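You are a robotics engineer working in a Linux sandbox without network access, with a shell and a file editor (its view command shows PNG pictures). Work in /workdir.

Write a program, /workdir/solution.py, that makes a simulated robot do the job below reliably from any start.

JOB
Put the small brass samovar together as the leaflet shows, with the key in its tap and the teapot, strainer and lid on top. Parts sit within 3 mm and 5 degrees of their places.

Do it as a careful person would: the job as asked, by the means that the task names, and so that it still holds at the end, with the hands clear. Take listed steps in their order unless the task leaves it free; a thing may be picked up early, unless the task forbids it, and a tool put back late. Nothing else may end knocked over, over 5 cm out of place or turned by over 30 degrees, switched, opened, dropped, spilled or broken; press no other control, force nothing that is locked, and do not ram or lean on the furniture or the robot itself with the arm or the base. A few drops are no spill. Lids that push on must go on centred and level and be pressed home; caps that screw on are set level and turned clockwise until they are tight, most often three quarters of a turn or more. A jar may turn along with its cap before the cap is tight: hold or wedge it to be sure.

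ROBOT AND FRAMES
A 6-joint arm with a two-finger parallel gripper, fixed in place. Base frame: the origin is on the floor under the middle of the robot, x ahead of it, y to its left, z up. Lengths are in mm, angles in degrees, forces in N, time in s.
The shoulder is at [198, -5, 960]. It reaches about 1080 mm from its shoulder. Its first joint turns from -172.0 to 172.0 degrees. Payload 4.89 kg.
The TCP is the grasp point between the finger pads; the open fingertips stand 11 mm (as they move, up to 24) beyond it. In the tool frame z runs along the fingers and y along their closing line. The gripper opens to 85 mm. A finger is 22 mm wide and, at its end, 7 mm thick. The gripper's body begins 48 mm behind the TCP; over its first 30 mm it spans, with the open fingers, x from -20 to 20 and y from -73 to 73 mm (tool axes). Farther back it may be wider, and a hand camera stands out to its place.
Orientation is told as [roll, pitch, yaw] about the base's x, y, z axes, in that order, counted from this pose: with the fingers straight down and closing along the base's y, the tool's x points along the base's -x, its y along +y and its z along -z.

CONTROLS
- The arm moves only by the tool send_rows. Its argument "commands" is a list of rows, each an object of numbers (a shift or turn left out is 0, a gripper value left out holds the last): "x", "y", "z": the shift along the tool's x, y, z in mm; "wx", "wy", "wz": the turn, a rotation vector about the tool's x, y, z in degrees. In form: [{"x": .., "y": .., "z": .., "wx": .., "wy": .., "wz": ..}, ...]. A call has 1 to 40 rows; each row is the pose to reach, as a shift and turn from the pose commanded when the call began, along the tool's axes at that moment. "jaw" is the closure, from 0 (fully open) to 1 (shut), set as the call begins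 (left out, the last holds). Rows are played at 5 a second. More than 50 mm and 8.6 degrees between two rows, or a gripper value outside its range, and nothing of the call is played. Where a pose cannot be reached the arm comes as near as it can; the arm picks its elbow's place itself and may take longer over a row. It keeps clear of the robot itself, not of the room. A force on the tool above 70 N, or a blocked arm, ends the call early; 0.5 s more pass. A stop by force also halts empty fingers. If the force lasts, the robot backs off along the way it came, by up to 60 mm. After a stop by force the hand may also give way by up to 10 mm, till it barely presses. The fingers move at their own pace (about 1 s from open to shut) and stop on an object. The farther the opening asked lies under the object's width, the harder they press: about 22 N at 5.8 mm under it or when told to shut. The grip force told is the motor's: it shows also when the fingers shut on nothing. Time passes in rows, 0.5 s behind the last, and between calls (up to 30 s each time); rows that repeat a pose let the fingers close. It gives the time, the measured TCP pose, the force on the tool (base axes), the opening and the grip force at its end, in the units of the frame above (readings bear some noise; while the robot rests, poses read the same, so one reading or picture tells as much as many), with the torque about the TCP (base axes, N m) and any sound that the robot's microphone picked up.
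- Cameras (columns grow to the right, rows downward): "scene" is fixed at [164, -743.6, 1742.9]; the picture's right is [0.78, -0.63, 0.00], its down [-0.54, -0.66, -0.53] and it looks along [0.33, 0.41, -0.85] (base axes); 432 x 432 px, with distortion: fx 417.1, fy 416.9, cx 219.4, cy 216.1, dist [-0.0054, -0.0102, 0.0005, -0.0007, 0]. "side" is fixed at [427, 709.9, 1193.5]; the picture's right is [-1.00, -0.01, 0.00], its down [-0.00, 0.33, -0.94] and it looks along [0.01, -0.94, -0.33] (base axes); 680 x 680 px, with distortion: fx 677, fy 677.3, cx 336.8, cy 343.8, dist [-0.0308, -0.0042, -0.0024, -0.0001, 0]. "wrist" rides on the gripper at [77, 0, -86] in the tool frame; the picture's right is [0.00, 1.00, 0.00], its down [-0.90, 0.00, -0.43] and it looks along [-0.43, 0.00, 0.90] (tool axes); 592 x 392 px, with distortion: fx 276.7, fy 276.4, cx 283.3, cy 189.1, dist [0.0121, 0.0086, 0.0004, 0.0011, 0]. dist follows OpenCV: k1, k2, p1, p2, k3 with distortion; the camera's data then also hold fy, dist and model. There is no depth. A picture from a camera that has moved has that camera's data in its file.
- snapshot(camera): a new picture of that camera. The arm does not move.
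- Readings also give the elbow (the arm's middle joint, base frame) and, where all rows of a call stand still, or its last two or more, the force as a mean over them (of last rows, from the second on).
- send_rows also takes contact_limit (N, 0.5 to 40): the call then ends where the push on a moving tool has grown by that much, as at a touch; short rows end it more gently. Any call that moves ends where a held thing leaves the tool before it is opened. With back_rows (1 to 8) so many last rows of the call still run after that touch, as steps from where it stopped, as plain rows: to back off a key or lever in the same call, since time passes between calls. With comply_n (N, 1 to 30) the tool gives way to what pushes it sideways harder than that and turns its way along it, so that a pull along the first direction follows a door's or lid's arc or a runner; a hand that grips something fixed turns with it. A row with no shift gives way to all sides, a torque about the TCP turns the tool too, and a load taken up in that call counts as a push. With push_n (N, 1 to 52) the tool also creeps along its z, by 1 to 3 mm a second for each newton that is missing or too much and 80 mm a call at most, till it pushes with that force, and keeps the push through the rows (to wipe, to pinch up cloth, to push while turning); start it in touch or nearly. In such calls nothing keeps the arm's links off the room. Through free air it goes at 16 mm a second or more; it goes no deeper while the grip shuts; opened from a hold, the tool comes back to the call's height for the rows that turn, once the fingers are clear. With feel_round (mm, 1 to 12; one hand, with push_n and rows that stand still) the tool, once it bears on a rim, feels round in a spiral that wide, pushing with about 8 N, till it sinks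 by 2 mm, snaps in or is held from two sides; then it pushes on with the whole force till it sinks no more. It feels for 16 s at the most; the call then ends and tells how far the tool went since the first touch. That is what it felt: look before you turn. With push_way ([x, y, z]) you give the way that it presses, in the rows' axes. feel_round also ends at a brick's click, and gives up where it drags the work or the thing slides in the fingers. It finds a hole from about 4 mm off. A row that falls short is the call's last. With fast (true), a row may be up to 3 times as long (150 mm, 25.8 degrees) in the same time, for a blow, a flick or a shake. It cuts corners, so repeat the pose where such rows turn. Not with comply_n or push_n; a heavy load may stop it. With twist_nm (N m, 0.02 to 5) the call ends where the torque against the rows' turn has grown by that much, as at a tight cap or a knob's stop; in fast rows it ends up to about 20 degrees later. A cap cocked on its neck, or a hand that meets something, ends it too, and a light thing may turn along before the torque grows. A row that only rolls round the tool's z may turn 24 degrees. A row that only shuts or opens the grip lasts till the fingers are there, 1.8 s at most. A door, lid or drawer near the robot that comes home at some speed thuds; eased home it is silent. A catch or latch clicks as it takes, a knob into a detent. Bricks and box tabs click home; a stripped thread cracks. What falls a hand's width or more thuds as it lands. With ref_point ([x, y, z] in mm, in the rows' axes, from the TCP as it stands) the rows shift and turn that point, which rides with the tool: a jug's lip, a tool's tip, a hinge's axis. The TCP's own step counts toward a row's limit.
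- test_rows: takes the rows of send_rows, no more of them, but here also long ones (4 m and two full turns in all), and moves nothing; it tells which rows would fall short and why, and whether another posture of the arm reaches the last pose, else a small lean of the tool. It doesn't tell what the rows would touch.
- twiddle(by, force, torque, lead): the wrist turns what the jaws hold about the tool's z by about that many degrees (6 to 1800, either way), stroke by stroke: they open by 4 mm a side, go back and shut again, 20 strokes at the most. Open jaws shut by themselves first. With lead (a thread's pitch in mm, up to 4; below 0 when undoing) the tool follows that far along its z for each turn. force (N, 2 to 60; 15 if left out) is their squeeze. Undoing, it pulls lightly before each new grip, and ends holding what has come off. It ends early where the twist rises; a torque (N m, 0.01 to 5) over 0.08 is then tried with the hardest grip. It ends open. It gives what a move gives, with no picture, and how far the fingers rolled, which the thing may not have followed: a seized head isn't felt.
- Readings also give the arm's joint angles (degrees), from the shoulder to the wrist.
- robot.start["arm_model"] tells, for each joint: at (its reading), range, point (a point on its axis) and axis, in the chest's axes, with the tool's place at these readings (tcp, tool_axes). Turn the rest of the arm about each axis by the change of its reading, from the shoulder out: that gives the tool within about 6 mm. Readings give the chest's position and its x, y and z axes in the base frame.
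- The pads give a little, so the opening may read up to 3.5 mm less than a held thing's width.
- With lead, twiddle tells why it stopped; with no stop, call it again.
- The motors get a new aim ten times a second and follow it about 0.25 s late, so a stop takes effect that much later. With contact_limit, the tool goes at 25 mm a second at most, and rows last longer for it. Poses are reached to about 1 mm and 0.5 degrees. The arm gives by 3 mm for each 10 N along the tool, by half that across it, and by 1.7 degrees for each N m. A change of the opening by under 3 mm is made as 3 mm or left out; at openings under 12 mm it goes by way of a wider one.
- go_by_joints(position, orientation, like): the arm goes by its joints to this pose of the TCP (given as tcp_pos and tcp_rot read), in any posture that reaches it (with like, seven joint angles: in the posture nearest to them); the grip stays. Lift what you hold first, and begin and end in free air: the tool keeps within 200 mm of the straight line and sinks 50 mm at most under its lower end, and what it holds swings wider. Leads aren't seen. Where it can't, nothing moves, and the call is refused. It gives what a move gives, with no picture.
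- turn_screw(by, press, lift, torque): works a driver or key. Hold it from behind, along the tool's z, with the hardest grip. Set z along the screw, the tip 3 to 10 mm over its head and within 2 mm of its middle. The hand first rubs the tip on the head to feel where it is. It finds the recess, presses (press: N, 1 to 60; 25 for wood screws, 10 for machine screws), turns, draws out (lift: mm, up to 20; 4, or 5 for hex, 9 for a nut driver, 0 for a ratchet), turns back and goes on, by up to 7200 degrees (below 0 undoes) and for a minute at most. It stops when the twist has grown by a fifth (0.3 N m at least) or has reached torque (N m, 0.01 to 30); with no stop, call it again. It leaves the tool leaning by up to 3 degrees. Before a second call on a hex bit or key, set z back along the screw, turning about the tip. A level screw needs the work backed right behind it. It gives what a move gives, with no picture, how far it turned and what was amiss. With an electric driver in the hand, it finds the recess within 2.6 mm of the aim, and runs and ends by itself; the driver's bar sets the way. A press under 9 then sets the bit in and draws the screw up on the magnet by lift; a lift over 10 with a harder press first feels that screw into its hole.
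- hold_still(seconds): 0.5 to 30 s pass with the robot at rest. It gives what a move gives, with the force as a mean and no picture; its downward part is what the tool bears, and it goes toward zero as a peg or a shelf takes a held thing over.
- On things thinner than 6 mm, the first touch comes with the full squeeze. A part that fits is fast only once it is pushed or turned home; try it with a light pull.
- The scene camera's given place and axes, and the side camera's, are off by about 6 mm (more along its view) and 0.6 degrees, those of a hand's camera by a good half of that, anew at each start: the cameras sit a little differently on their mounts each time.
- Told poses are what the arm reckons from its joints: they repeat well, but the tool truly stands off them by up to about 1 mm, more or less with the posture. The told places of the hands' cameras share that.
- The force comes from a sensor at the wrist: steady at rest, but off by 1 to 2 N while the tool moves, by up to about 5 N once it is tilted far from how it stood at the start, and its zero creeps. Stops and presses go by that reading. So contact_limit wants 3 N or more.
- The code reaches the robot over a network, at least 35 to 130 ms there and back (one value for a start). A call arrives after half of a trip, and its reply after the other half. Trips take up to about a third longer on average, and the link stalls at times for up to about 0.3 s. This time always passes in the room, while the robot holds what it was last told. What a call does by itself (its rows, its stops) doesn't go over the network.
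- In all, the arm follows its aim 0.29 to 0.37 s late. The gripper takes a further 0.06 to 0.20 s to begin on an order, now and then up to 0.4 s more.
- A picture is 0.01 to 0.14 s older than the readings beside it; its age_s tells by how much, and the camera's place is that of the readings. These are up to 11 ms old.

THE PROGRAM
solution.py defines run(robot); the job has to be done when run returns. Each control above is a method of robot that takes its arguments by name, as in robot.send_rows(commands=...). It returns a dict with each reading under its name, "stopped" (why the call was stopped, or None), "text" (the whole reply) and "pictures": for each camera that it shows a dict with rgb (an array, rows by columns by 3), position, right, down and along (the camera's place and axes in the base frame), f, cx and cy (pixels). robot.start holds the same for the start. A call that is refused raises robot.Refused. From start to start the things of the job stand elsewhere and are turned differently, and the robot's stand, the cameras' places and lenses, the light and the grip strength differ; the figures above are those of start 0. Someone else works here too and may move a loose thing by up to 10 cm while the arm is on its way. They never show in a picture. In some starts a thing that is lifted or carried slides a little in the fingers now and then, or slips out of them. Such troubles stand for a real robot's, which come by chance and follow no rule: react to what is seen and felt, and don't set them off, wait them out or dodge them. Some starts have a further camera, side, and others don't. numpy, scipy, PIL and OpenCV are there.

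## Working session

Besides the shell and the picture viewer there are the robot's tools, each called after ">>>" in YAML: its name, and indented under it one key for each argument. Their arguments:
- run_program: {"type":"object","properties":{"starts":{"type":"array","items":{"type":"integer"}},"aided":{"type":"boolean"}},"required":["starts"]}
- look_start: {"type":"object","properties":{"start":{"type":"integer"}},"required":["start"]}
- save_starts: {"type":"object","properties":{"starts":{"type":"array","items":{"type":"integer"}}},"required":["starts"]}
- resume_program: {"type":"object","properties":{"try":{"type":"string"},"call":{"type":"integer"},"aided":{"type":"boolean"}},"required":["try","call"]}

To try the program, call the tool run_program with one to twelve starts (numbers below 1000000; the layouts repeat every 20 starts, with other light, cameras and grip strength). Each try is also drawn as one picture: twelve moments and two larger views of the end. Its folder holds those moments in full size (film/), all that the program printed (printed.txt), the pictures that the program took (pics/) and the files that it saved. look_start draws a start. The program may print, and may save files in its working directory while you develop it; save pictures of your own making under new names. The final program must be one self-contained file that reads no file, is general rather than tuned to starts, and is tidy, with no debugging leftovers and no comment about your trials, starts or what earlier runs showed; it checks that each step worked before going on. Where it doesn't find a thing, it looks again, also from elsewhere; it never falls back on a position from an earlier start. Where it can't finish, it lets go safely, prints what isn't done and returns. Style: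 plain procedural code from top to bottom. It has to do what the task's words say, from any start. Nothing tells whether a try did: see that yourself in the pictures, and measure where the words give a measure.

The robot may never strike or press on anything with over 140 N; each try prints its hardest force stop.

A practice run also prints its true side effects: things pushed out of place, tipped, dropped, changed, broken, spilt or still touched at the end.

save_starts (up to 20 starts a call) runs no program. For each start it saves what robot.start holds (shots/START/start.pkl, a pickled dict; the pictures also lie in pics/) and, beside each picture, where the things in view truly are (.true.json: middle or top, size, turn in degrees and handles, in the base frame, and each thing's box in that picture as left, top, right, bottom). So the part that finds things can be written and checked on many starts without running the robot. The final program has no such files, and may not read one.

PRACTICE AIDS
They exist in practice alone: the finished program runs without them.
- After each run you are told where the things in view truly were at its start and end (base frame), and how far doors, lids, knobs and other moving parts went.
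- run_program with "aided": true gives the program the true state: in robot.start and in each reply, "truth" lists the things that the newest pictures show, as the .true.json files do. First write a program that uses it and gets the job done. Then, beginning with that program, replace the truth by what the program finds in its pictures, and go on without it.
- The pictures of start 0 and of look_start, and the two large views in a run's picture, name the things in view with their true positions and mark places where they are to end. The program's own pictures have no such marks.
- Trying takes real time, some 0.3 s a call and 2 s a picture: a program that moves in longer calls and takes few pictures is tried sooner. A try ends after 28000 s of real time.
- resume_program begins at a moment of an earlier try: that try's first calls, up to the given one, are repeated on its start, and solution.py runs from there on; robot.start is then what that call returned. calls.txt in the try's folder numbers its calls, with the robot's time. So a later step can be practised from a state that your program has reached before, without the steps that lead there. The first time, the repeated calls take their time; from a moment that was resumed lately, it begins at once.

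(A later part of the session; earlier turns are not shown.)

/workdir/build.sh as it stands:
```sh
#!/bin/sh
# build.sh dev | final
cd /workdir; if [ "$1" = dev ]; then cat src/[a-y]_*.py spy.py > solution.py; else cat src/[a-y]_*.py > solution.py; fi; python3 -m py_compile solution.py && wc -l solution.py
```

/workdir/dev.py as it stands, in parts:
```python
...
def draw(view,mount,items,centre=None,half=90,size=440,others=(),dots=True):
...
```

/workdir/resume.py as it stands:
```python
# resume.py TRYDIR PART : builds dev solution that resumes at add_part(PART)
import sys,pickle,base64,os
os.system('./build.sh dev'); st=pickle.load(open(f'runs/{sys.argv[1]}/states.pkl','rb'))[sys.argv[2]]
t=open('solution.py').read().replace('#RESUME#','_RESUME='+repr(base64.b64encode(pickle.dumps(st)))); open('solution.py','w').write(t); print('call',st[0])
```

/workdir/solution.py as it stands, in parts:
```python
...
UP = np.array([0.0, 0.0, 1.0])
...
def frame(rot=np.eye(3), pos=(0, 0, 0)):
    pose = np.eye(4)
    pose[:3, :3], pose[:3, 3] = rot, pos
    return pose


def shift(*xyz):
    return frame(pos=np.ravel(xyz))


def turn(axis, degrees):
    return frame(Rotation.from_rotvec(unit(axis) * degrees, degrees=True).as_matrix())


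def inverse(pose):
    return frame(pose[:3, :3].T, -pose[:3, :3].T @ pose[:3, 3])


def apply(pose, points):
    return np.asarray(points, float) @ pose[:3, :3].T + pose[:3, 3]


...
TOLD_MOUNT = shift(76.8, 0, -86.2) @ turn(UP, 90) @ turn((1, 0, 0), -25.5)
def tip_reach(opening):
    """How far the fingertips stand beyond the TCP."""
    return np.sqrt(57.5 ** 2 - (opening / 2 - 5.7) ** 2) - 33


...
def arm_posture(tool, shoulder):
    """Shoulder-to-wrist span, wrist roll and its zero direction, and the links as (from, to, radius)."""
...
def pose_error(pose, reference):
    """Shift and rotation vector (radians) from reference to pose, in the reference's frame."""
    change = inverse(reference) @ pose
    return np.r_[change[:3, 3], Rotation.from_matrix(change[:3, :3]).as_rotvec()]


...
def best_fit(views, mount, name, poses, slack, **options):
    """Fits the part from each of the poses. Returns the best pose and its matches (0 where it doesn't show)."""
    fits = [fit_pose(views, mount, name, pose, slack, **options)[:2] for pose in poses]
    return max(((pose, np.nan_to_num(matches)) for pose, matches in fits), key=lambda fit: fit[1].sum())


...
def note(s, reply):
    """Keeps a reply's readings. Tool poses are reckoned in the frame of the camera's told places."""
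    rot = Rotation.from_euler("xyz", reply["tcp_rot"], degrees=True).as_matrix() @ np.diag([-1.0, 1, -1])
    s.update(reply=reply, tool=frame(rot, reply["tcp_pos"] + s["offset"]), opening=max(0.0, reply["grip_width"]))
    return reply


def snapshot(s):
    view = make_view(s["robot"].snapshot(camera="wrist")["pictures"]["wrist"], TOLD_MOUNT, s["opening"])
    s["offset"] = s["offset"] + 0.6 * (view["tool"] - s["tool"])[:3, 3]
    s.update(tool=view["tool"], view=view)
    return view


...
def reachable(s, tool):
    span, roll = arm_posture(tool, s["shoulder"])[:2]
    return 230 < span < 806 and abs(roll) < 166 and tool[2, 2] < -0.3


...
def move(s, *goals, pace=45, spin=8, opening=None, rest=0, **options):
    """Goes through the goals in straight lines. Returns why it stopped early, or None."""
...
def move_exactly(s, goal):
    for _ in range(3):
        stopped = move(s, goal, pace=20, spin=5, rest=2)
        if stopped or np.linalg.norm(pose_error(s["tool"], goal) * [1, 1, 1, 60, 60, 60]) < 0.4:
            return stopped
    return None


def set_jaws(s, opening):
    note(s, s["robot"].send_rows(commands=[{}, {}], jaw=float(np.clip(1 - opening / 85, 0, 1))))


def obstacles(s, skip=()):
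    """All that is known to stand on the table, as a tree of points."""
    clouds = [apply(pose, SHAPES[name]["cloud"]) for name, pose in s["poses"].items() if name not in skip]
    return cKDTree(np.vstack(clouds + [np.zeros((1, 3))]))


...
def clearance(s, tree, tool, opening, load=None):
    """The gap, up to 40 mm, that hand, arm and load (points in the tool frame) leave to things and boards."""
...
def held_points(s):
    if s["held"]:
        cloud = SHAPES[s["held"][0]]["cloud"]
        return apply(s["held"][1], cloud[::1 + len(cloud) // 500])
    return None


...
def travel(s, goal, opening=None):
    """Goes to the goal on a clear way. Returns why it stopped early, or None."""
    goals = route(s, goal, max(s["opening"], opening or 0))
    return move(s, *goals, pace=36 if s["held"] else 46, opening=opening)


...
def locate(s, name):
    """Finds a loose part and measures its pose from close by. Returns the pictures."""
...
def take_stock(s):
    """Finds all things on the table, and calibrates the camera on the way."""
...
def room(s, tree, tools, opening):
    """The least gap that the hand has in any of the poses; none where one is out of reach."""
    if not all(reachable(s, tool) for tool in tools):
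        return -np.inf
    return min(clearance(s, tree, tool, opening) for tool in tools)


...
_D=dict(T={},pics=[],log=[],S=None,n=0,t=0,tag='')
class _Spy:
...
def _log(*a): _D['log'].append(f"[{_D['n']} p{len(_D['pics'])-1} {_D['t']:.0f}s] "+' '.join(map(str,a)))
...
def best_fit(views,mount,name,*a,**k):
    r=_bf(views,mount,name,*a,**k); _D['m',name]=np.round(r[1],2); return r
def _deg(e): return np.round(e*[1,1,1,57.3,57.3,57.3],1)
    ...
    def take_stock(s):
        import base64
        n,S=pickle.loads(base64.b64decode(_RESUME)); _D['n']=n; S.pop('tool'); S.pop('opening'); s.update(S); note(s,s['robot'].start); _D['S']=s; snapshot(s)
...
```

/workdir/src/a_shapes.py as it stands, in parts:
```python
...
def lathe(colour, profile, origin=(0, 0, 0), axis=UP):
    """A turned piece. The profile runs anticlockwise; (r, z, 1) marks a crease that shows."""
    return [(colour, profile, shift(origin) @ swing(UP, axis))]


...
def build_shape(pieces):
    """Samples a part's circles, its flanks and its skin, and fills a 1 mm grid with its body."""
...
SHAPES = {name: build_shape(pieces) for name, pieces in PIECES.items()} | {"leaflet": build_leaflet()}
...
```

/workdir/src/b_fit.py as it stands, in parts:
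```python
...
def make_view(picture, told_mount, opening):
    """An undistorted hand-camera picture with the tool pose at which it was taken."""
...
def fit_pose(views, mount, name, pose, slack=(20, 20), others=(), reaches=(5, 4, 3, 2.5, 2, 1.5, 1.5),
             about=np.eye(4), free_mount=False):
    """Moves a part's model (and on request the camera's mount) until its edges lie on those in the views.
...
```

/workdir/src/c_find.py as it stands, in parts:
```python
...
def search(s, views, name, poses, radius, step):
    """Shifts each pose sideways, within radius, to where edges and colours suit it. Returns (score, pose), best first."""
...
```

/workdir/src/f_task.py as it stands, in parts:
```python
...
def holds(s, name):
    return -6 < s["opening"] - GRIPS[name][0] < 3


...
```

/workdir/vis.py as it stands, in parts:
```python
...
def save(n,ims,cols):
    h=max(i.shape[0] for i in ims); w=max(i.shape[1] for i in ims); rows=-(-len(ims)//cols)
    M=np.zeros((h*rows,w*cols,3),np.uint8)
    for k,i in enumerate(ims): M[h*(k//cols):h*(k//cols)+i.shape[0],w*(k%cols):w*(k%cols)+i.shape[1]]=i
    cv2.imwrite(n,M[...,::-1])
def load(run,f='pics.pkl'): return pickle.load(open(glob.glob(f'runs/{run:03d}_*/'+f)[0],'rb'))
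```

```bash
cd /workdir; cat dev.py vis.py
```

```text
import glob, pickle, time
for f in sorted(glob.glob('/workdir/src/[a-y]_*.py')): exec(compile(open(f).read(),f,'exec'))
from vis import save, load
TN={'samovar foot':'foot','fire grate':'grate','samovar boiler':'boiler','tap key':'key','boiler lid':'boiler lid','teapot crown':'crown','small rose teapot':'teapot','tea strainer':'strainer','small rose teapot lid':'teapot lid','foot':'foot','boiler':'boiler','teapot':'teapot','teapot lid':'teapot lid'}
def truth_pose(t):
    n=TN[t['name']]; off={'boiler':[0,24.5],'teapot':[4,0]}.get(n,[0,0])
    return shift(t['centre'])@turn(UP,t['yaw'])@shift(*off,-t['size'][2]/2)
def start_mount(st):
    m=st['arm_model']; tool=frame(np.array(m['tool_axes']).T,st['tcp_pos']); return inverse(tool)@camera_pose(st['pictures']['wrist'])
def draw(view,mount,items,centre=None,half=90,size=440,others=(),dots=True):
    cam=inverse(view['tool']@mount)
    n,pose=items[0]
    c=project(view,apply(cam@pose,[0,0,SHAPES[n]['height']*.6])) if centre is None else np.array(centre,float)
    s=size/(2*half); M=np.array([[s,0,size/2-s*c[0]],[0,s,size/2-s*c[1]]])
    im=np.uint8(np.clip(cv2.warpAffine(view['image'],M,(size,size),flags=cv2.INTER_CUBIC),0,255))
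    for n,pose in items if dots else []:
        P,T=visible_edges(view,mount,n,pose,others)
        for p in project(view,apply(cam@pose,P)): cv2.circle(im,tuple(np.int32(np.round((p@M[:,:2].T+M[:,2])*16))),14,(255,0,255),-1,cv2.LINE_AA,4)
    return im
import numpy as np, cv2, pickle, glob
def proj(c,P):
    P=np.asarray(P,float)-c['position']; x=P@c['right']; y=P@c['down']; z=P@c['along']; x=x/z; y=y/z
    k1,k2,p1,p2,k3=c['dist']; r=x*x+y*y; g=1+k1*r+k2*r*r+k3*r**3
    return np.stack([c['f']*(x*g+2*p1*x*y+p2*(r+2*x*x))+c['cx'],c['fy']*(y*g+p1*(r+2*y*y)+2*p2*x*y)+c['cy']],-1)
def plane(c,o,u,v,ur,vr,s,grid=5):
    U,V=np.meshgrid(np.arange(ur[0],ur[1],1/s),np.arange(vr[1],vr[0],-1/s))
    m=proj(c,o+U[...,None]*u+V[...,None]*v).astype(np.float32)
    im=cv2.remap(c['rgb'],m[...,0],m[...,1],cv2.INTER_CUBIC)
    im=(255*(im/255.)**0.75).astype(np.uint8)
    g=im.copy()
    for a in range(-200,200,grid):
        x=int(round((a-ur[0])*s)); y=int(round((vr[1]-a)*s)); col=(0,255,255) if a%(2*grid)==0 else (255,255,255)
        cv2.line(g,(x,0),(x,9999),col,1); cv2.line(g,(0,y),(9999,y),col,1)
    im=cv2.addWeighted(im,.72,g,.28,0)
    for a in range(-200,200,2*grid):
        x=int(round((a-ur[0])*s)); y=int(round((vr[1]-a)*s))
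        cv2.putText(im,str(a),(x+2,12),0,.4,(255,0,0),1); cv2.putText(im,str(a),(2,y-2),0,.4,(255,0,0),1)
    return im
def save(n,ims,cols):
    h=max(i.shape[0] for i in ims); w=max(i.shape[1] for i in ims); rows=-(-len(ims)//cols)
    M=np.zeros((h*rows,w*cols,3),np.uint8)
    for k,i in enumerate(ims): M[h*(k//cols):h*(k//cols)+i.shape[0],w*(k%cols):w*(k%cols)+i.shape[1]]=i
    cv2.imwrite(n,M[...,::-1])
def load(run,f='pics.pkl'): return pickle.load(open(glob.glob(f'runs/{run:03d}_*/'+f)[0],'rb'))
```

```bash
cd /workdir
python3 - <<'E'
import pickle,numpy as np
S,P=pickle.load(open('runs/014_start62/pics.pkl','rb'))
for n,t in P[-1]['T'].items(): print(n,{k:v for k,v in t.items() if k not in('name','box')})
for k in (47,48,49,56,57,58,65,66,67): print(k,P[k]['T']['boiler lid']['centre'],P[k]['T']['boiler lid']['tilt'],np.round(P[k]['position']))
for k in (86,87,88,91,92,93,96,97,98): print(k,P[k]['T']['teapot']['centre'],P[k]['T']['teapot']['tilt'],np.round(P[k]['position']))
S,P=pickle.load(open('runs/014_start71/pics.pkl','rb'))
for k in (48,49,50): print(k,P[k]['T']['crown']['centre'],P[k]['T']['crown']['tilt'],np.round(P[k]['position']))
E
sed -n '/locate strainer/,/lower/p' runs/014_start65/log.txt | cut -c1-140
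```

```text
foot {'centre': [651.0, -240.0, 763.0], 'size': [104.0, 104.0, 46.0], 'yaw': -168.0, 'tilt': 0, 'foot_top_z': [740.0, 786.0]}
grate {'centre': [652.0, -240.0, 793.0], 'size': [56.0, 56.0, 34.0], 'yaw': 155.0, 'tilt': 0, 'foot_top_z': [776.0, 810.0]}
boiler {'centre': [628.0, -231.0, 872.0], 'size': [172.0, 160.0, 140.0], 'yaw': -110.0, 'tilt': 0, 'foot_top_z': [802.0, 942.0]}
key {'centre': [578.0, -212.0, 852.0], 'size': [30.0, 15.0, 50.0], 'yaw': -111.0, 'tilt': 0, 'foot_top_z': [827.0, 877.0]}
boiler lid {'centre': [652.0, -240.0, 919.0], 'size': [112.0, 112.0, 38.0], 'yaw': -111.0, 'tilt': 0, 'foot_top_z': [900.0, 938.0]}
crown {'centre': [652.0, -240.0, 945.0], 'size': [59.0, 59.0, 36.0], 'yaw': -33.0, 'tilt': 0, 'foot_top_z': [927.0, 963.0]}
teapot {'centre': [623.0, -70.0, 781.0], 'size': [134.0, 76.0, 64.0], 'yaw': 122.0, 'tilt': 180, 'foot_top_z': [749.0, 813.0]}
strainer {'centre': [561.0, -652.0, 758.0], 'size': [49.0, 49.0, 36.0], 'yaw': -126.0, 'tilt': 0, 'foot_top_z': [740.0, 776.0]}
teapot lid {'centre': [650.0, -618.0, 765.0], 'size': [50.0, 50.0, 32.0], 'yaw': 105.0, 'tilt': 0, 'foot_top_z': [749.0, 781.0]}
blue felt board {'centre': [560.0, 42.0, 755.0], 'size': [260.0, 280.0, 31.0], 'yaw': -96.0, 'tilt': 0, 'foot_top_z': [740.0, 771.0]}
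grey felt board {'centre': [550.0, -500.0, 744.0], 'size': [260.0, 280.0, 9.0], 'yaw': -90.0, 'tilt': 0, 'foot_top_z': [740.0, 749.0]}
leaflet {'centre': [873.0, -154.0, 873.0], 'size': [420.0, 193.0, 265.0], 'yaw': -86.0, 'tilt': 0, 'foot_top_z': [740.0, 1005.0]}
brass weight of 500 g {'centre': [650.0, 550.0, 779.0], 'size': [41.0, 41.0, 57.0], 'yaw': 90.0, 'tilt': 0, 'foot_top_z': [750.0, 807.0]}
47 [561.0, -485.0, 789.0] 0 [ 561. -407.  900.]
48 [530.0, -485.0, 768.0] 0 [ 562. -407. 1038.]
49 [530.0, -485.0, 768.0] 0 [ 549. -413. 1098.]
56 [530.0, -485.0, 790.0] 0 [ 531. -408.  901.]
57 [584.0, -481.0, 768.0] 0 [ 566. -356. 1116.]
58 [584.0, -481.0, 768.0] 0 [ 574. -361. 1174.]
65 [583.0, -480.0, 789.0] 0 [ 590. -404.  900.]
66 [591.0, -480.0, 768.0] 0 [ 591. -403. 1020.]
67 [591.0, -480.0, 768.0] 0 [ 601. -408. 1079.]
86 [440.0, -604.0, 803.0] 0 [ 364. -589.  934.]
87 [468.0, -516.0, 788.0] 22 [ 421. -509. 1156.]
88 [481.0, -507.0, 781.0] 0 [ 422. -519. 1212.]
91 [481.0, -507.0, 803.0] 0 [ 448. -436.  935.]
92 [481.0, -506.0, 781.0] 0 [ 448. -435. 1082.]
93 [481.0, -506.0, 781.0] 0 [ 443. -436. 1135.]
96 [480.0, -506.0, 802.0] 0 [ 446. -435.  934.]
97 [608.0, -81.0, 788.0] 152 [ 648. -252. 1156.]
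98 [623.0, -70.0, 781.0] 180 [ 650. -254. 1212.]
48 [521.0, 194.0, 789.0] 0 [443. 193. 890.]
49 [467.0, 264.0, 767.0] 76 [ 520.   64. 1083.]
50 [-89.0, 263.0, 34.0] 42 [ 532.   61. 1132.]
[239 p68 430s] locate strainer [0.79 0.9 ] err[0.8 0.1 0.3] tilt 0.1/0 dyaw 0.0
[239 p68 430s] plan_grip lean 0 closing 30 tcp z 47.8 open 63
[248 p70 444s] check_in_hand w 47.1 [0.65] change [ 0.1  0.  -0.2 -0.1 -0.4  0. ] err[ 0.4 -0.9  1.1] tilt 0.4/0 dyaw 0.0
[250 p71 449s] check_in_hand w 47.1 [0.72] change [-0.1  0.  -3.1 -0.1 -0.  -0. ] err[ 0.3 -0.1  0.2] tilt 0.4/1 dyaw -0.0
[252 p72 451s] check_in_hand w 47.1 [0.76] change [ 0.1 -0.  -0.1 -0.1 -0.1 -0. ] err[ 1.1 -0.6  0.4] tilt 0.1/0 dyaw -0.0
[259 p72 464s]    STOP stopped in row 13: the force on the tool changed  [0.0, 0.5, -0.8]
[260 p72 465s]    STOP stopped in row 3: the force on the tool changed   [-0.1, 0.8, -0.2]
[261 p72 467s]    STOP stopped in row 3: the force on the tool changed   [-0.1, 0.4, -0.4]
[261 p72 467s] lower short 9.8 force [-0.1 -0.1  1.2]
```

```bash
cd /workdir; cat > exp1.py <<'E'

TESTS=[('boiler lid','knob tang',(42,0,30),90,9.3,14,28),('teapot','belly',(0,0,32),90,18,77,85),('boiler lid','knob rad',(42,0,30),0,8,14,17),('crown','std',(0,0,34),0,20,59,73),('boiler lid','collar',(0,0,27),90,5.5,48.5,62)]
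def _exp(robot):
    start = robot.start
    s = dict(robot=robot, offset=np.zeros(3), mount=TOLD_MOUNT, table=740.0, held=None, poses={}, seated=set(), shoulder=np.add(start["arm_model"]["point"][0], start["chest position"]))
    note(s,start); take_stock(s)
    for name,tag,pt,closing,depth,width,opening in TESTS:
      legs=0
      for attempt in range(3):
        if legs>=8: break
        try: views=locate(s,name)
        except GiveUp as e: _log(e); break
        pose=s['poses'][name]; tree=obstacles(s,[name])
        gs=[turn(UP,h)@shift(pt)@turn(UP,closing-90+k)@turn((0,1,0),180)@shift(0,0,depth-tip_reach(width)) for h in (0,180) for k in (0,180)]
        g=max(gs,key=lambda g:min(room(s,tree,[pose@g],opening),10)-0.01*abs(arm_posture(pose@g,s['shoulder'])[1]))
        if room(s,tree,[pose@g],opening)<1: _log('no room',name,tag); break
        back=shift(0,0,-70 if name=='teapot' else -40)
        travel(s,pose@g@back,opening); move_exactly(s,pose@g@back); b=move(s,pose@g,pace=5,rest=1,contact_limit=5); f0=np.array(s['reply']['wrist_force']); set_jaws(s,0)
        s['held']=name,inverse(s['tool'])@pose; del s['poses'][name]; first=s['held'][1]; about=frame(first[:3,:3].T,apply(g,(0,0,tip_reach(width)-depth)))
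        _log('GRIP',name,tag,'blocked',b,'w',s['opening'],'force',s['reply']['grasp_force'])
        def chk(st):
            v=snapshot(s); h=s['held'][1]; a=h@about
            ps=[s['tool']@shift(0,0,d)@a@turn((0,1,0),t)@inverse(about) for d in(-3,0,3,6,10) for t in((0,) if 'knob' not in tag else(-20,-10,0,10,20))]
            p,m=best_fit([v],s['mount'],name,ps,(1,.5,3,3,8,5),about=about); s['held']=name,inverse(s['tool'])@p
            _log('  ',str(st)[:18],'w',s['opening'],np.round(m,2),_deg(pose_error(s['held'][1]@about,first@about)),'tilt',_D['T'][name]['tilt'],'fz',round(s['reply']['wrist_force'][2]-f0[2],1))
            return s['opening']>width-8 and not st
        st=move(s,shift(0,0,22)@s['tool'],pace=8); ok=chk(st)
        if ok:
            load=held_points(s); t0=s['tool']; mid=apply(t0,s['held'][1][:3,3]); best=None
            for x in range(400,760,30):
                for y in range(-450,-100,30):
                    for d in ((80,0,0),(0,80,0)):
                        tl=[shift(np.r_[x-mid[0],y-mid[1],-4]+f*np.array(d))@t0 for f in(-1,-.5,0,.5,1)]
                        if all(reachable(s,t) for t in tl):
                            c=min(min(clearance(s,tree,t,width),tree.query(apply(t,load))[0].min()) for t in tl)
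                            if best is None or c>best[0]: best=(c,tl[0],tl[-1])
            _log('corridor',best[0])
            ok=chk(travel(s,best[1]))
            while ok and legs<8:
                legs+=1; ok=chk(move(s,best[2],best[1],pace=36))
        if ok:
            low=apply(s['tool'],held_points(s))[:,2].min()
            move(s,shift(0,0,s['table']-low)@s['tool'],pace=3,contact_limit=3); set_jaws(s,opening if 'rad' not in tag else 18)
        s['poses'][name]=s['tool']@s['held'][1]; s['poses'][name][2,3]=s['table']; s['held']=None
        move(s,shift(0,0,70)@s['tool'],pace=10)
_run=_exp
E
./build.sh dev; cat exp1.py >> solution.py; python3 -m py_compile solution.py
```

```text
1263 solution.py
```

>>> run_program:
  starts: [62,64,68,65]
  aided: true

```text
start 62: the program ran to its end; ended at 394 s after 211 calls; force stops 0; side effects: sv lid on the floor; picture: runs/015_start62/film.png
truly, at the start (base frame, mm): samovar foot middle [651.0, -240.0, 763.0], turned -168.0 degrees; fire grate middle [508.0, -458.0, 766.0], turned 175.0 degrees; samovar boiler middle [627.0, -9.0, 819.0], turned 142.0 degrees; tap key middle [463.0, 56.0, 774.0], turned -107.0 degrees; boiler lid middle [610.0, -440.0, 768.0], turned -90.0 degrees; teapot crown middle [451.0, 167.0, 767.0], turned 42.0 degrees; small rose teapot middle [440.0, -604.0, 781.0], turned 169.0 degrees; tea strainer middle [561.0, -652.0, 758.0], turned -126.0 degrees; small rose teapot lid middle [650.0, -618.0, 765.0], turned 105.0 degrees; blue felt board middle [560.0, 42.0, 755.0], turned -96.0 degrees
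truly, at the end (base frame, mm): samovar foot middle [651.0, -240.0, 763.0], turned -168.0 degrees; fire grate middle [508.0, -458.0, 766.0], turned 175.0 degrees; samovar boiler middle [627.0, -9.0, 819.0], turned 142.0 degrees; tap key middle [463.0, 56.0, 774.0], turned -107.0 degrees; boiler lid middle [410.0, -334.0, 24.0], turned -93.0 degrees; teapot crown middle [379.0, -181.0, 758.0], turned 45.0 degrees; small rose teapot middle [431.0, -290.0, 772.0], turned 169.0 degrees; tea strainer middle [561.0, -652.0, 758.0], turned -126.0 degrees; small rose teapot lid middle [650.0, -618.0, 765.0], turned 105.0 degrees; grey felt board middle [550.0, -500.0, 744.0], turned -90.0 degrees; samovar leaflet middle [873.0, -154.0, 873.0], turned -86.0 degrees

start 64: the program ran to its end; ended at 478 s after 231 calls; force stops 0; side effects: sv crown on the floor; sv pot on the floor; picture: runs/015_start64/film.png
truly, at the start (base frame, mm): samovar foot middle [566.0, -251.0, 763.0], turned 22.0 degrees; fire grate middle [470.0, -478.0, 766.0], turned -98.0 degrees; samovar boiler middle [631.0, 49.0, 819.0], turned -78.0 degrees; tap key middle [573.0, -133.0, 765.0], turned 78.0 degrees; boiler lid middle [628.0, -462.0, 768.0], turned 117.0 degrees; teapot crown middle [485.0, 34.0, 767.0], turned 18.0 degrees; small rose teapot middle [524.0, -617.0, 781.0], turned -90.0 degrees; tea strainer middle [611.0, -691.0, 767.0], turned -132.0 degrees; small rose teapot lid middle [704.0, -678.0, 765.0], turned -147.0 degrees
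truly, at the end (base frame, mm): samovar foot middle [566.0, -251.0, 763.0], turned 22.0 degrees; fire grate middle [470.0, -478.0, 766.0], turned -98.0 degrees; samovar boiler middle [631.0, 49.0, 819.0], turned -78.0 degrees; tap key middle [573.0, -133.0, 765.0], turned 78.0 degrees; boiler lid middle [641.0, -530.0, 768.0], turned 121.0 degrees; teapot crown middle [-423.0, -542.0, 24.0], turned -147.0 degrees; small rose teapot middle [153.0, -373.0, 42.0], turned 167.0 degrees; tea strainer middle [611.0, -691.0, 767.0], turned -132.0 degrees; small rose teapot lid middle [704.0, -678.0, 765.0], turned -147.0 degrees; grey felt board middle [595.0, -574.0, 744.0], turned -90.0 degrees; samovar leaflet middle [918.0, -358.0, 873.0], turned -91.0 degrees

start 68: the program ran to its end; ended at 376 s after 209 calls; force stops 0; side effects: sv lid on the floor; picture: runs/015_start68/film.png
truly, at the start (base frame, mm): samovar foot middle [603.0, -150.0, 763.0], turned 159.0 degrees; fire grate middle [478.0, -398.0, 766.0], turned 171.0 degrees; samovar boiler middle [597.0, 255.0, 819.0], turned 106.0 degrees; tap key middle [512.0, 92.0, 774.0], turned -88.0 degrees; boiler lid middle [649.0, -380.0, 768.0], turned -89.0 degrees; teapot crown middle [540.0, 4.0, 767.0], turned -43.0 degrees; small rose teapot middle [490.0, -572.0, 781.0], turned 172.0 degrees; tea strainer middle [608.0, -588.0, 762.0], turned -71.0 degrees; small rose teapot lid middle [690.0, -519.0, 765.0], turned -89.0 degrees
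truly, at the end (base frame, mm): samovar foot middle [603.0, -150.0, 763.0], turned 159.0 degrees; fire grate middle [478.0, -398.0, 766.0], turned 171.0 degrees; samovar boiler middle [597.0, 255.0, 819.0], turned 106.0 degrees; tap key middle [512.0, 92.0, 774.0], turned -88.0 degrees; boiler lid middle [321.0, -402.0, 25.0], turned -71.0 degrees; teapot crown middle [610.0, -470.0, 767.0], turned -45.0 degrees; small rose teapot middle [432.0, -230.0, 772.0], turned 171.0 degrees; tea strainer middle [608.0, -588.0, 762.0], turned -71.0 degrees; small rose teapot lid middle [690.0, -519.0, 765.0], turned -89.0 degrees; blue felt board middle [605.0, 115.0, 755.0], turned -104.0 degrees; brass weight of 500 g middle [700.0, 600.0, 779.0], turned 90.0 degrees

start 65: the program ran to its end; ended at 383 s after 211 calls; force stops 0; side effects: sv lid on the floor; sv crown on the floor; sv pot on the floor; sv pot was dropped, not set down; sv crown was dropped, not set down; sv lid was dropped, not set down; picture: runs/015_start65/film.png
truly, at the start (base frame, mm): samovar foot middle [688.0, -191.0, 763.0], turned -13.0 degrees; fire grate middle [542.0, -385.0, 766.0], turned -46.0 degrees; samovar boiler middle [730.0, 214.0, 819.0], turned 127.0 degrees; tap key middle [531.0, 25.0, 774.0], turned 114.0 degrees; boiler lid middle [710.0, -440.0, 768.0], turned -90.0 degrees; teapot crown middle [514.0, 208.0, 763.0], turned -55.0 degrees; small rose teapot middle [578.0, -609.0, 781.0], turned -102.0 degrees; tea strainer middle [678.0, -622.0, 767.0], turned 76.0 degrees; small rose teapot lid middle [761.0, -645.0, 760.0], turned 94.0 degrees; blue felt board middle [661.0, 86.0, 755.0], turned -81.0 degrees
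truly, at the end (base frame, mm): samovar foot middle [688.0, -191.0, 763.0], turned -13.0 degrees; fire grate middle [542.0, -385.0, 766.0], turned -46.0 degrees; samovar boiler middle [730.0, 214.0, 819.0], turned 127.0 degrees; tap key middle [531.0, 25.0, 774.0], turned 114.0 degrees; boiler lid middle [340.0, -731.0, 24.0], turned 158.0 degrees; teapot crown middle [717.0, -565.0, 24.0], turned -177.0 degrees; small rose teapot middle [154.0, -249.0, 38.0], turned 179.0 degrees; tea strainer middle [678.0, -622.0, 767.0], turned 76.0 degrees; small rose teapot lid middle [761.0, -645.0, 760.0], turned 94.0 degrees; grey felt board middle [650.0, -500.0, 744.0], turned -90.0 degrees; samovar leaflet middle [949.0, -250.0, 873.0], turned -89.0 degrees
```

```bash
cd /workdir; for s in 62 64 68 65; do echo == $s; grep -v 'survey\|take_stock\|locate' runs/015_start$s/log.txt | sed 's/^\[[0-9]* p[0-9]* //; s/None//; s/  */ /g' | awk '{k=$0; sub(/^[0-9]*s\] /,"",k); print k}' | cut -c1-100 | python3 -c "
import sys,re
import numpy as np
prev=None
for l in sys.stdin:
    m=re.search(r'w ([\d.]+) \[([^\]]*)\] \[([^\]]*)\] tilt (\d+) fz (\S+)',l)
    if m:
        v=np.array(m[3].split(),float)
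        if prev is not None and np.abs(v-prev).max()<1.2: print('.',end=''); continue
        prev=v
    elif 'GRIP' in l: prev=None
    elif 'corridor' in l or 'STOP' in l: continue
    print(l.rstrip())
"; done
```

```text
== 62
GRIP boiler lid knob tang blocked w 14.0 force 28.2
w 14.0 [0.63] [ 0.2 -0.6 -0.5 -0.2 -0. 0.1] tilt 0 fz -2.0
.........GRIP teapot belly blocked w 76.0 force 27.0
w 76.0 [0.58] [ 0. -0.3 -0.4 0. -0.4 0.1] tilt 0 fz -2.4
.....w 76.0 [0.57] [-0.1 -0.4 3.7 -0. -1.9 0. ] tilt 0 fz -2.2
...the boiler lid was not found
GRIP crown std blocked w 57.7 force 27.2
w 57.7 [0.64] [-0.3 -0.5 -0.1 -0.4 0.2 0. ] tilt 0 fz -1.0
.........the boiler lid was not found
== 64
GRIP boiler lid knob tang blocked w 14.0 force 41.6
w 14.0 [0.62] [ 0.4 0.1 -0.5 0. -0.2 0.1] tilt 0 fz -1.7
....w 14.0 [0.44] [ 1.3 0.5 -1.4 0.8 -3.9 0.1] tilt 6 fz -1.8
.w 14.0 [0.57] [ 1.3 0.7 -1. 0.2 -7. -0.2] tilt 6 fz -1.2
.w 14.0 [0.49] [ 1.1 0.8 -0.6 1. -8.5 0.5] tilt 11 fz -2.1
GRIP teapot belly blocked w 76.0 force 40.6
w 76.0 [0.71] [-0.2 -0.2 -0.9 -0.3 -0.6 0.1] tilt 0 fz -2.2
.........GRIP boiler lid knob rad blocked w 14.0 force 42.0
w 14.0 [0.62] [-0.8 0.9 -1.1 0.1 -0.1 -1.1] tilt 0 fz -1.8
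....stopped in row 8: w 0.0 [0.13] [-0.8 0.8 9.8 -0.2 9.6 -1.3] tilt 6 fz -0.4
GRIP boiler lid knob rad blocked w 14.0 force 41.7
w 14.0 [0.7] [-0.3 -0.5 -0.5 -0. -0.4 1. ] tilt 6 fz -1.4
.....GRIP crown std blocked w 57.6 force 41.3
w 57.6 [0.64] [ 0.4 0. -0.8 0.2 -0. -0. ] tilt 0 fz -1.4
.....w 56.8 [0.66] [-0.1 0.1 4.7 0.1 -0.3 -0. ] tilt 0 fz -0.8
...GRIP boiler lid collar blocked w 48.0 force 40.1
w 48.0 [0.68] [-0.3 0.4 -0.2 -0. -0.2 0.4] tilt 0 fz -1.1
.......stopped in row 6: w 14.8 [0.09] [-0.3 0.4 3. 0.2 0.3 -0.1] tilt 0 fz -0.1
GRIP boiler lid collar blocked w 48.0 force 40.8
w 48.0 [0.68] [-0. -0.3 -0.6 -0. -0.1 -0.2] tilt 0 fz -2.1
..== 68
GRIP boiler lid knob tang blocked w 13.9 force 44.0
w 13.9 [0.62] [ 0.2 -0.2 -0.7 -0.1 -0.2 -0.1] tilt 0 fz -1.2
.w 13.9 [0.59] [ 0.3 -0.3 -0.8 -0.3 -2.5 -0.1] tilt 3 fz -1.3
.......GRIP teapot belly blocked w 76.0 force 42.8
w 76.0 [0.6] [-0.5 0.1 -0.7 -0.4 -0.7 0.2] tilt 0 fz -2.2
........w 76.0 [0.53] [-0.2 0.2 5.8 -0.3 -1. 0.2] tilt 0 fz -0.8
the boiler lid was not found
GRIP crown std blocked w 57.1 force 43.0
w 57.1 [0.6] [ 0.5 -0.6 -0.5 0.1 -0.6 -0. ] tilt 0 fz -2.0
.........the boiler lid was not found
== 65
GRIP boiler lid knob tang blocked w 13.9 force 43.5
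w 13.9 [0.64] [ 0.5 0.1 -0.7 -0.1 -0.4 0.1] tilt 0 fz -1.5
..w 13.9 [0.55] [ 0.5 0.3 -0.1 -0. -3.7 0.1] tilt 4 fz -0.9
....w 13.9 [0.63] [ 0.8 -0.4 -0.8 -0.4 -6.7 1.1] tilt 7 fz -1.2
.GRIP teapot belly blocked w 75.6 force 43.4
w 75.6 [0.65] [-0.3 0.6 -0.7 -0.4 -0.7 -0.5] tilt 0 fz -2.1
..w 76.0 [0.57] [-0.1 0.7 2.8 -1.4 -0.1 -0.2] tilt 1 fz -1.6
.....w 76.0 [0.54] [-0.1 0.8 6.7 -1.3 0.4 -0.4] tilt 0 fz -1.7
the boiler lid was not found
GRIP crown std blocked w 58.9 force 42.5
w 58.9 [0.64] [ 0.1 0.1 -0.7 -0.2 -0.4 0. ] tilt 15 fz -1.3
.......w 56.7 [0.59] [-1.7 0.1 -2. -0.5 -3. 0. ] tilt 13 fz -1.0
.the boiler lid was not found
```

```bash
cd /workdir
cat > t14.py <<'E'
from dev import *
ims=[]
for st in (63,65,71):
    S,P=pickle.load(open(f'runs/014_start{st}/pics.pkl','rb'))
    ks=[k for k,p in enumerate(P) if p['tag'].startswith('check_in_hand key')]
    for k in ks[:2]:
        p=P[k]; v=make_view(p,TOLD_MOUNT,p['w']); h=P[ks[0]]['held'][1]
        ims.append(draw(v,p['mount'],[('key',v['tool']@h)],half=75,size=420,dots=k==ks[0]))
save('v/a.png',ims[::2]+ims[1::2],3)
E
python3 t14.py
```

```text
(no output)
```

View /workdir/v/a.png

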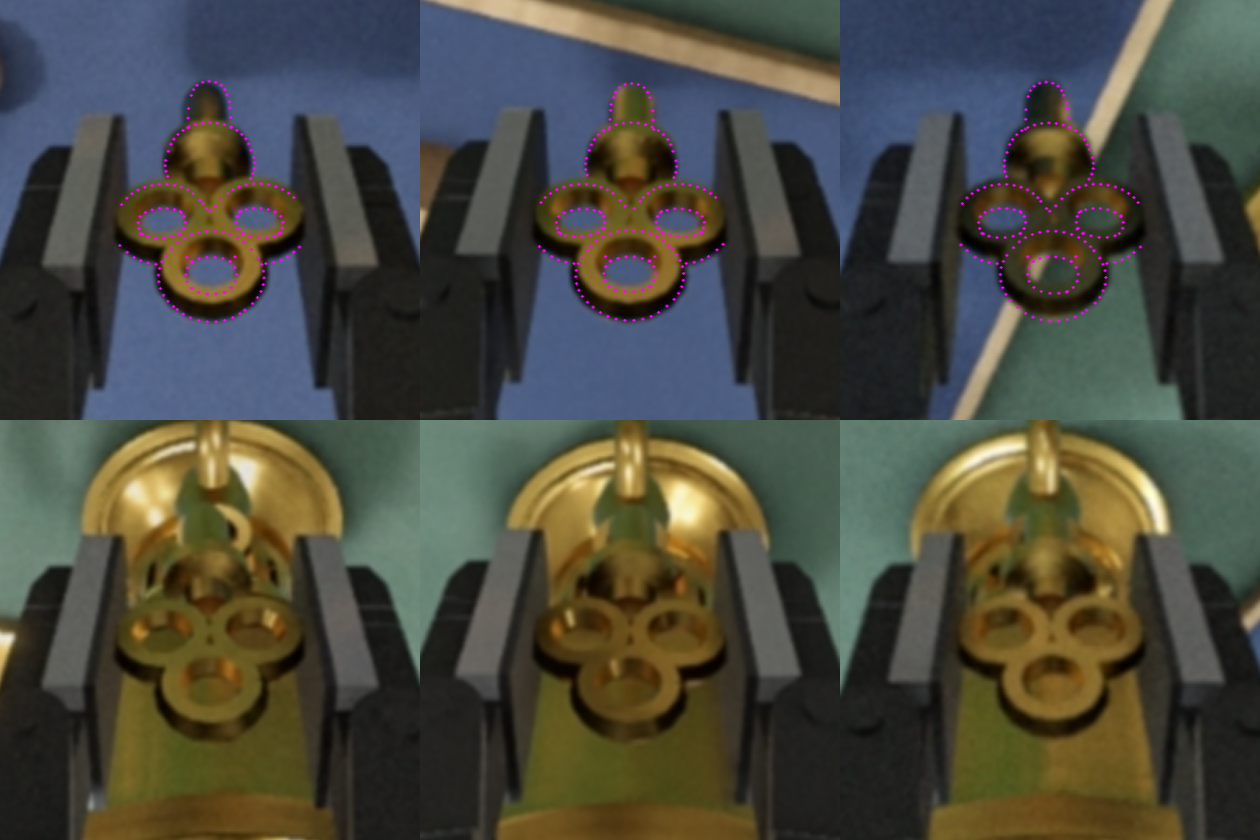

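```bash
cd /workdir; export OMP_NUM_THREADS=1 OPENBLAS_NUM_THREADS=1; cat > t15.py <<'E'
from dev import *
D=[]
for st in (63,65,66,67,68,70,71,72,73):
    S,P=pickle.load(open(f'runs/014_start{st}/pics.pkl','rb'))
    ks=[k for k,p in enumerate(P) if p['tag'].startswith('check_in_hand key')]
    h=P[ks[0]]['held'][1]
    for k in ks[:2]:
        v=make_view(P[k],TOLD_MOUNT,P[k]['w']); D.append(([v],P[k]['mount'],v['tool']@h,(1,1,1,1,1,1),[]))
    ks=[k for k,p in enumerate(P) if p['tag'].startswith('locate key')]
    D.append(([make_view(P[k],TOLD_MOUNT,P[k]['w']) for k in ks[-2:]],P[ks[0]]['mount'],P[ks[-1]+1]['poses']['key'],(1,1),[(n,p) for n,p in P[ks[0]]['poses'].items() if n=='holder']))
def model(q):
    ri,ro,h,cx,cz,tz,r0,r1,zc,rc,zc2,rn,zn,rm=q
    return lathe("brass",[(0,0),(r0,0),(r1,3),(4,zc),(rc,zc),(rc,zc2,1),(rn,zn),(rm,27),(0,27)])+[p for c in((-cx,0,cz),(cx,0,cz),(0,0,tz)) for p in lathe("brass",[(ri,-h,1),(ro,-h,1),(ro,h,1),(ri,h,1)],c,(0,1,0))]
def score(q=None):
    if q is not None: SHAPES['key']=build_shape(model(q))
    return np.array([np.nanmean(fit_pose(v,m,'key',p,sl,o,reaches=(2.5,2,1.5))[1]) for v,m,p,sl,o in D]).reshape(-1,3).mean(0)
print('old',score())
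q=np.array([4.2,7.5,1.7,7.5,32.5,42.5,3.2,3.8,17,7.5,19.7,4,22.6,3.1]); b=score(q); print(b)
for step in (.4,.3,.15):
    for i in range(len(q)):
        for d in (step,-step):
            ok=False
            for _ in range(3):
                r=q.copy(); r[i]+=d; c=score(r)
                if c.sum()>b.sum()+.002: q,b,ok=r,c,True
                else: break
            if ok: break
    print(np.round(q,2),b.round(3))
E
timeout 550 python3 t15.py
```

```text
old [0.39059306 0.30862543 0.57811251]
[0.38048285 0.33523637 0.43253038]
[ 4.6  7.1  2.1  7.1 32.5 42.5  3.2  4.2 17.   7.5 20.1  4.  22.6  3.5] [0.558 0.504 0.509]
[ 4.6  7.1  2.1  7.1 32.2 42.2  2.9  4.2 17.   7.5 20.1  4.  22.6  3.5] [0.568 0.511 0.519]
[ 4.45  6.95  2.1   7.1  32.2  42.35  2.9   4.2  17.    7.35 20.1   4.
 22.6   3.5 ] [0.581 0.534 0.526]
```

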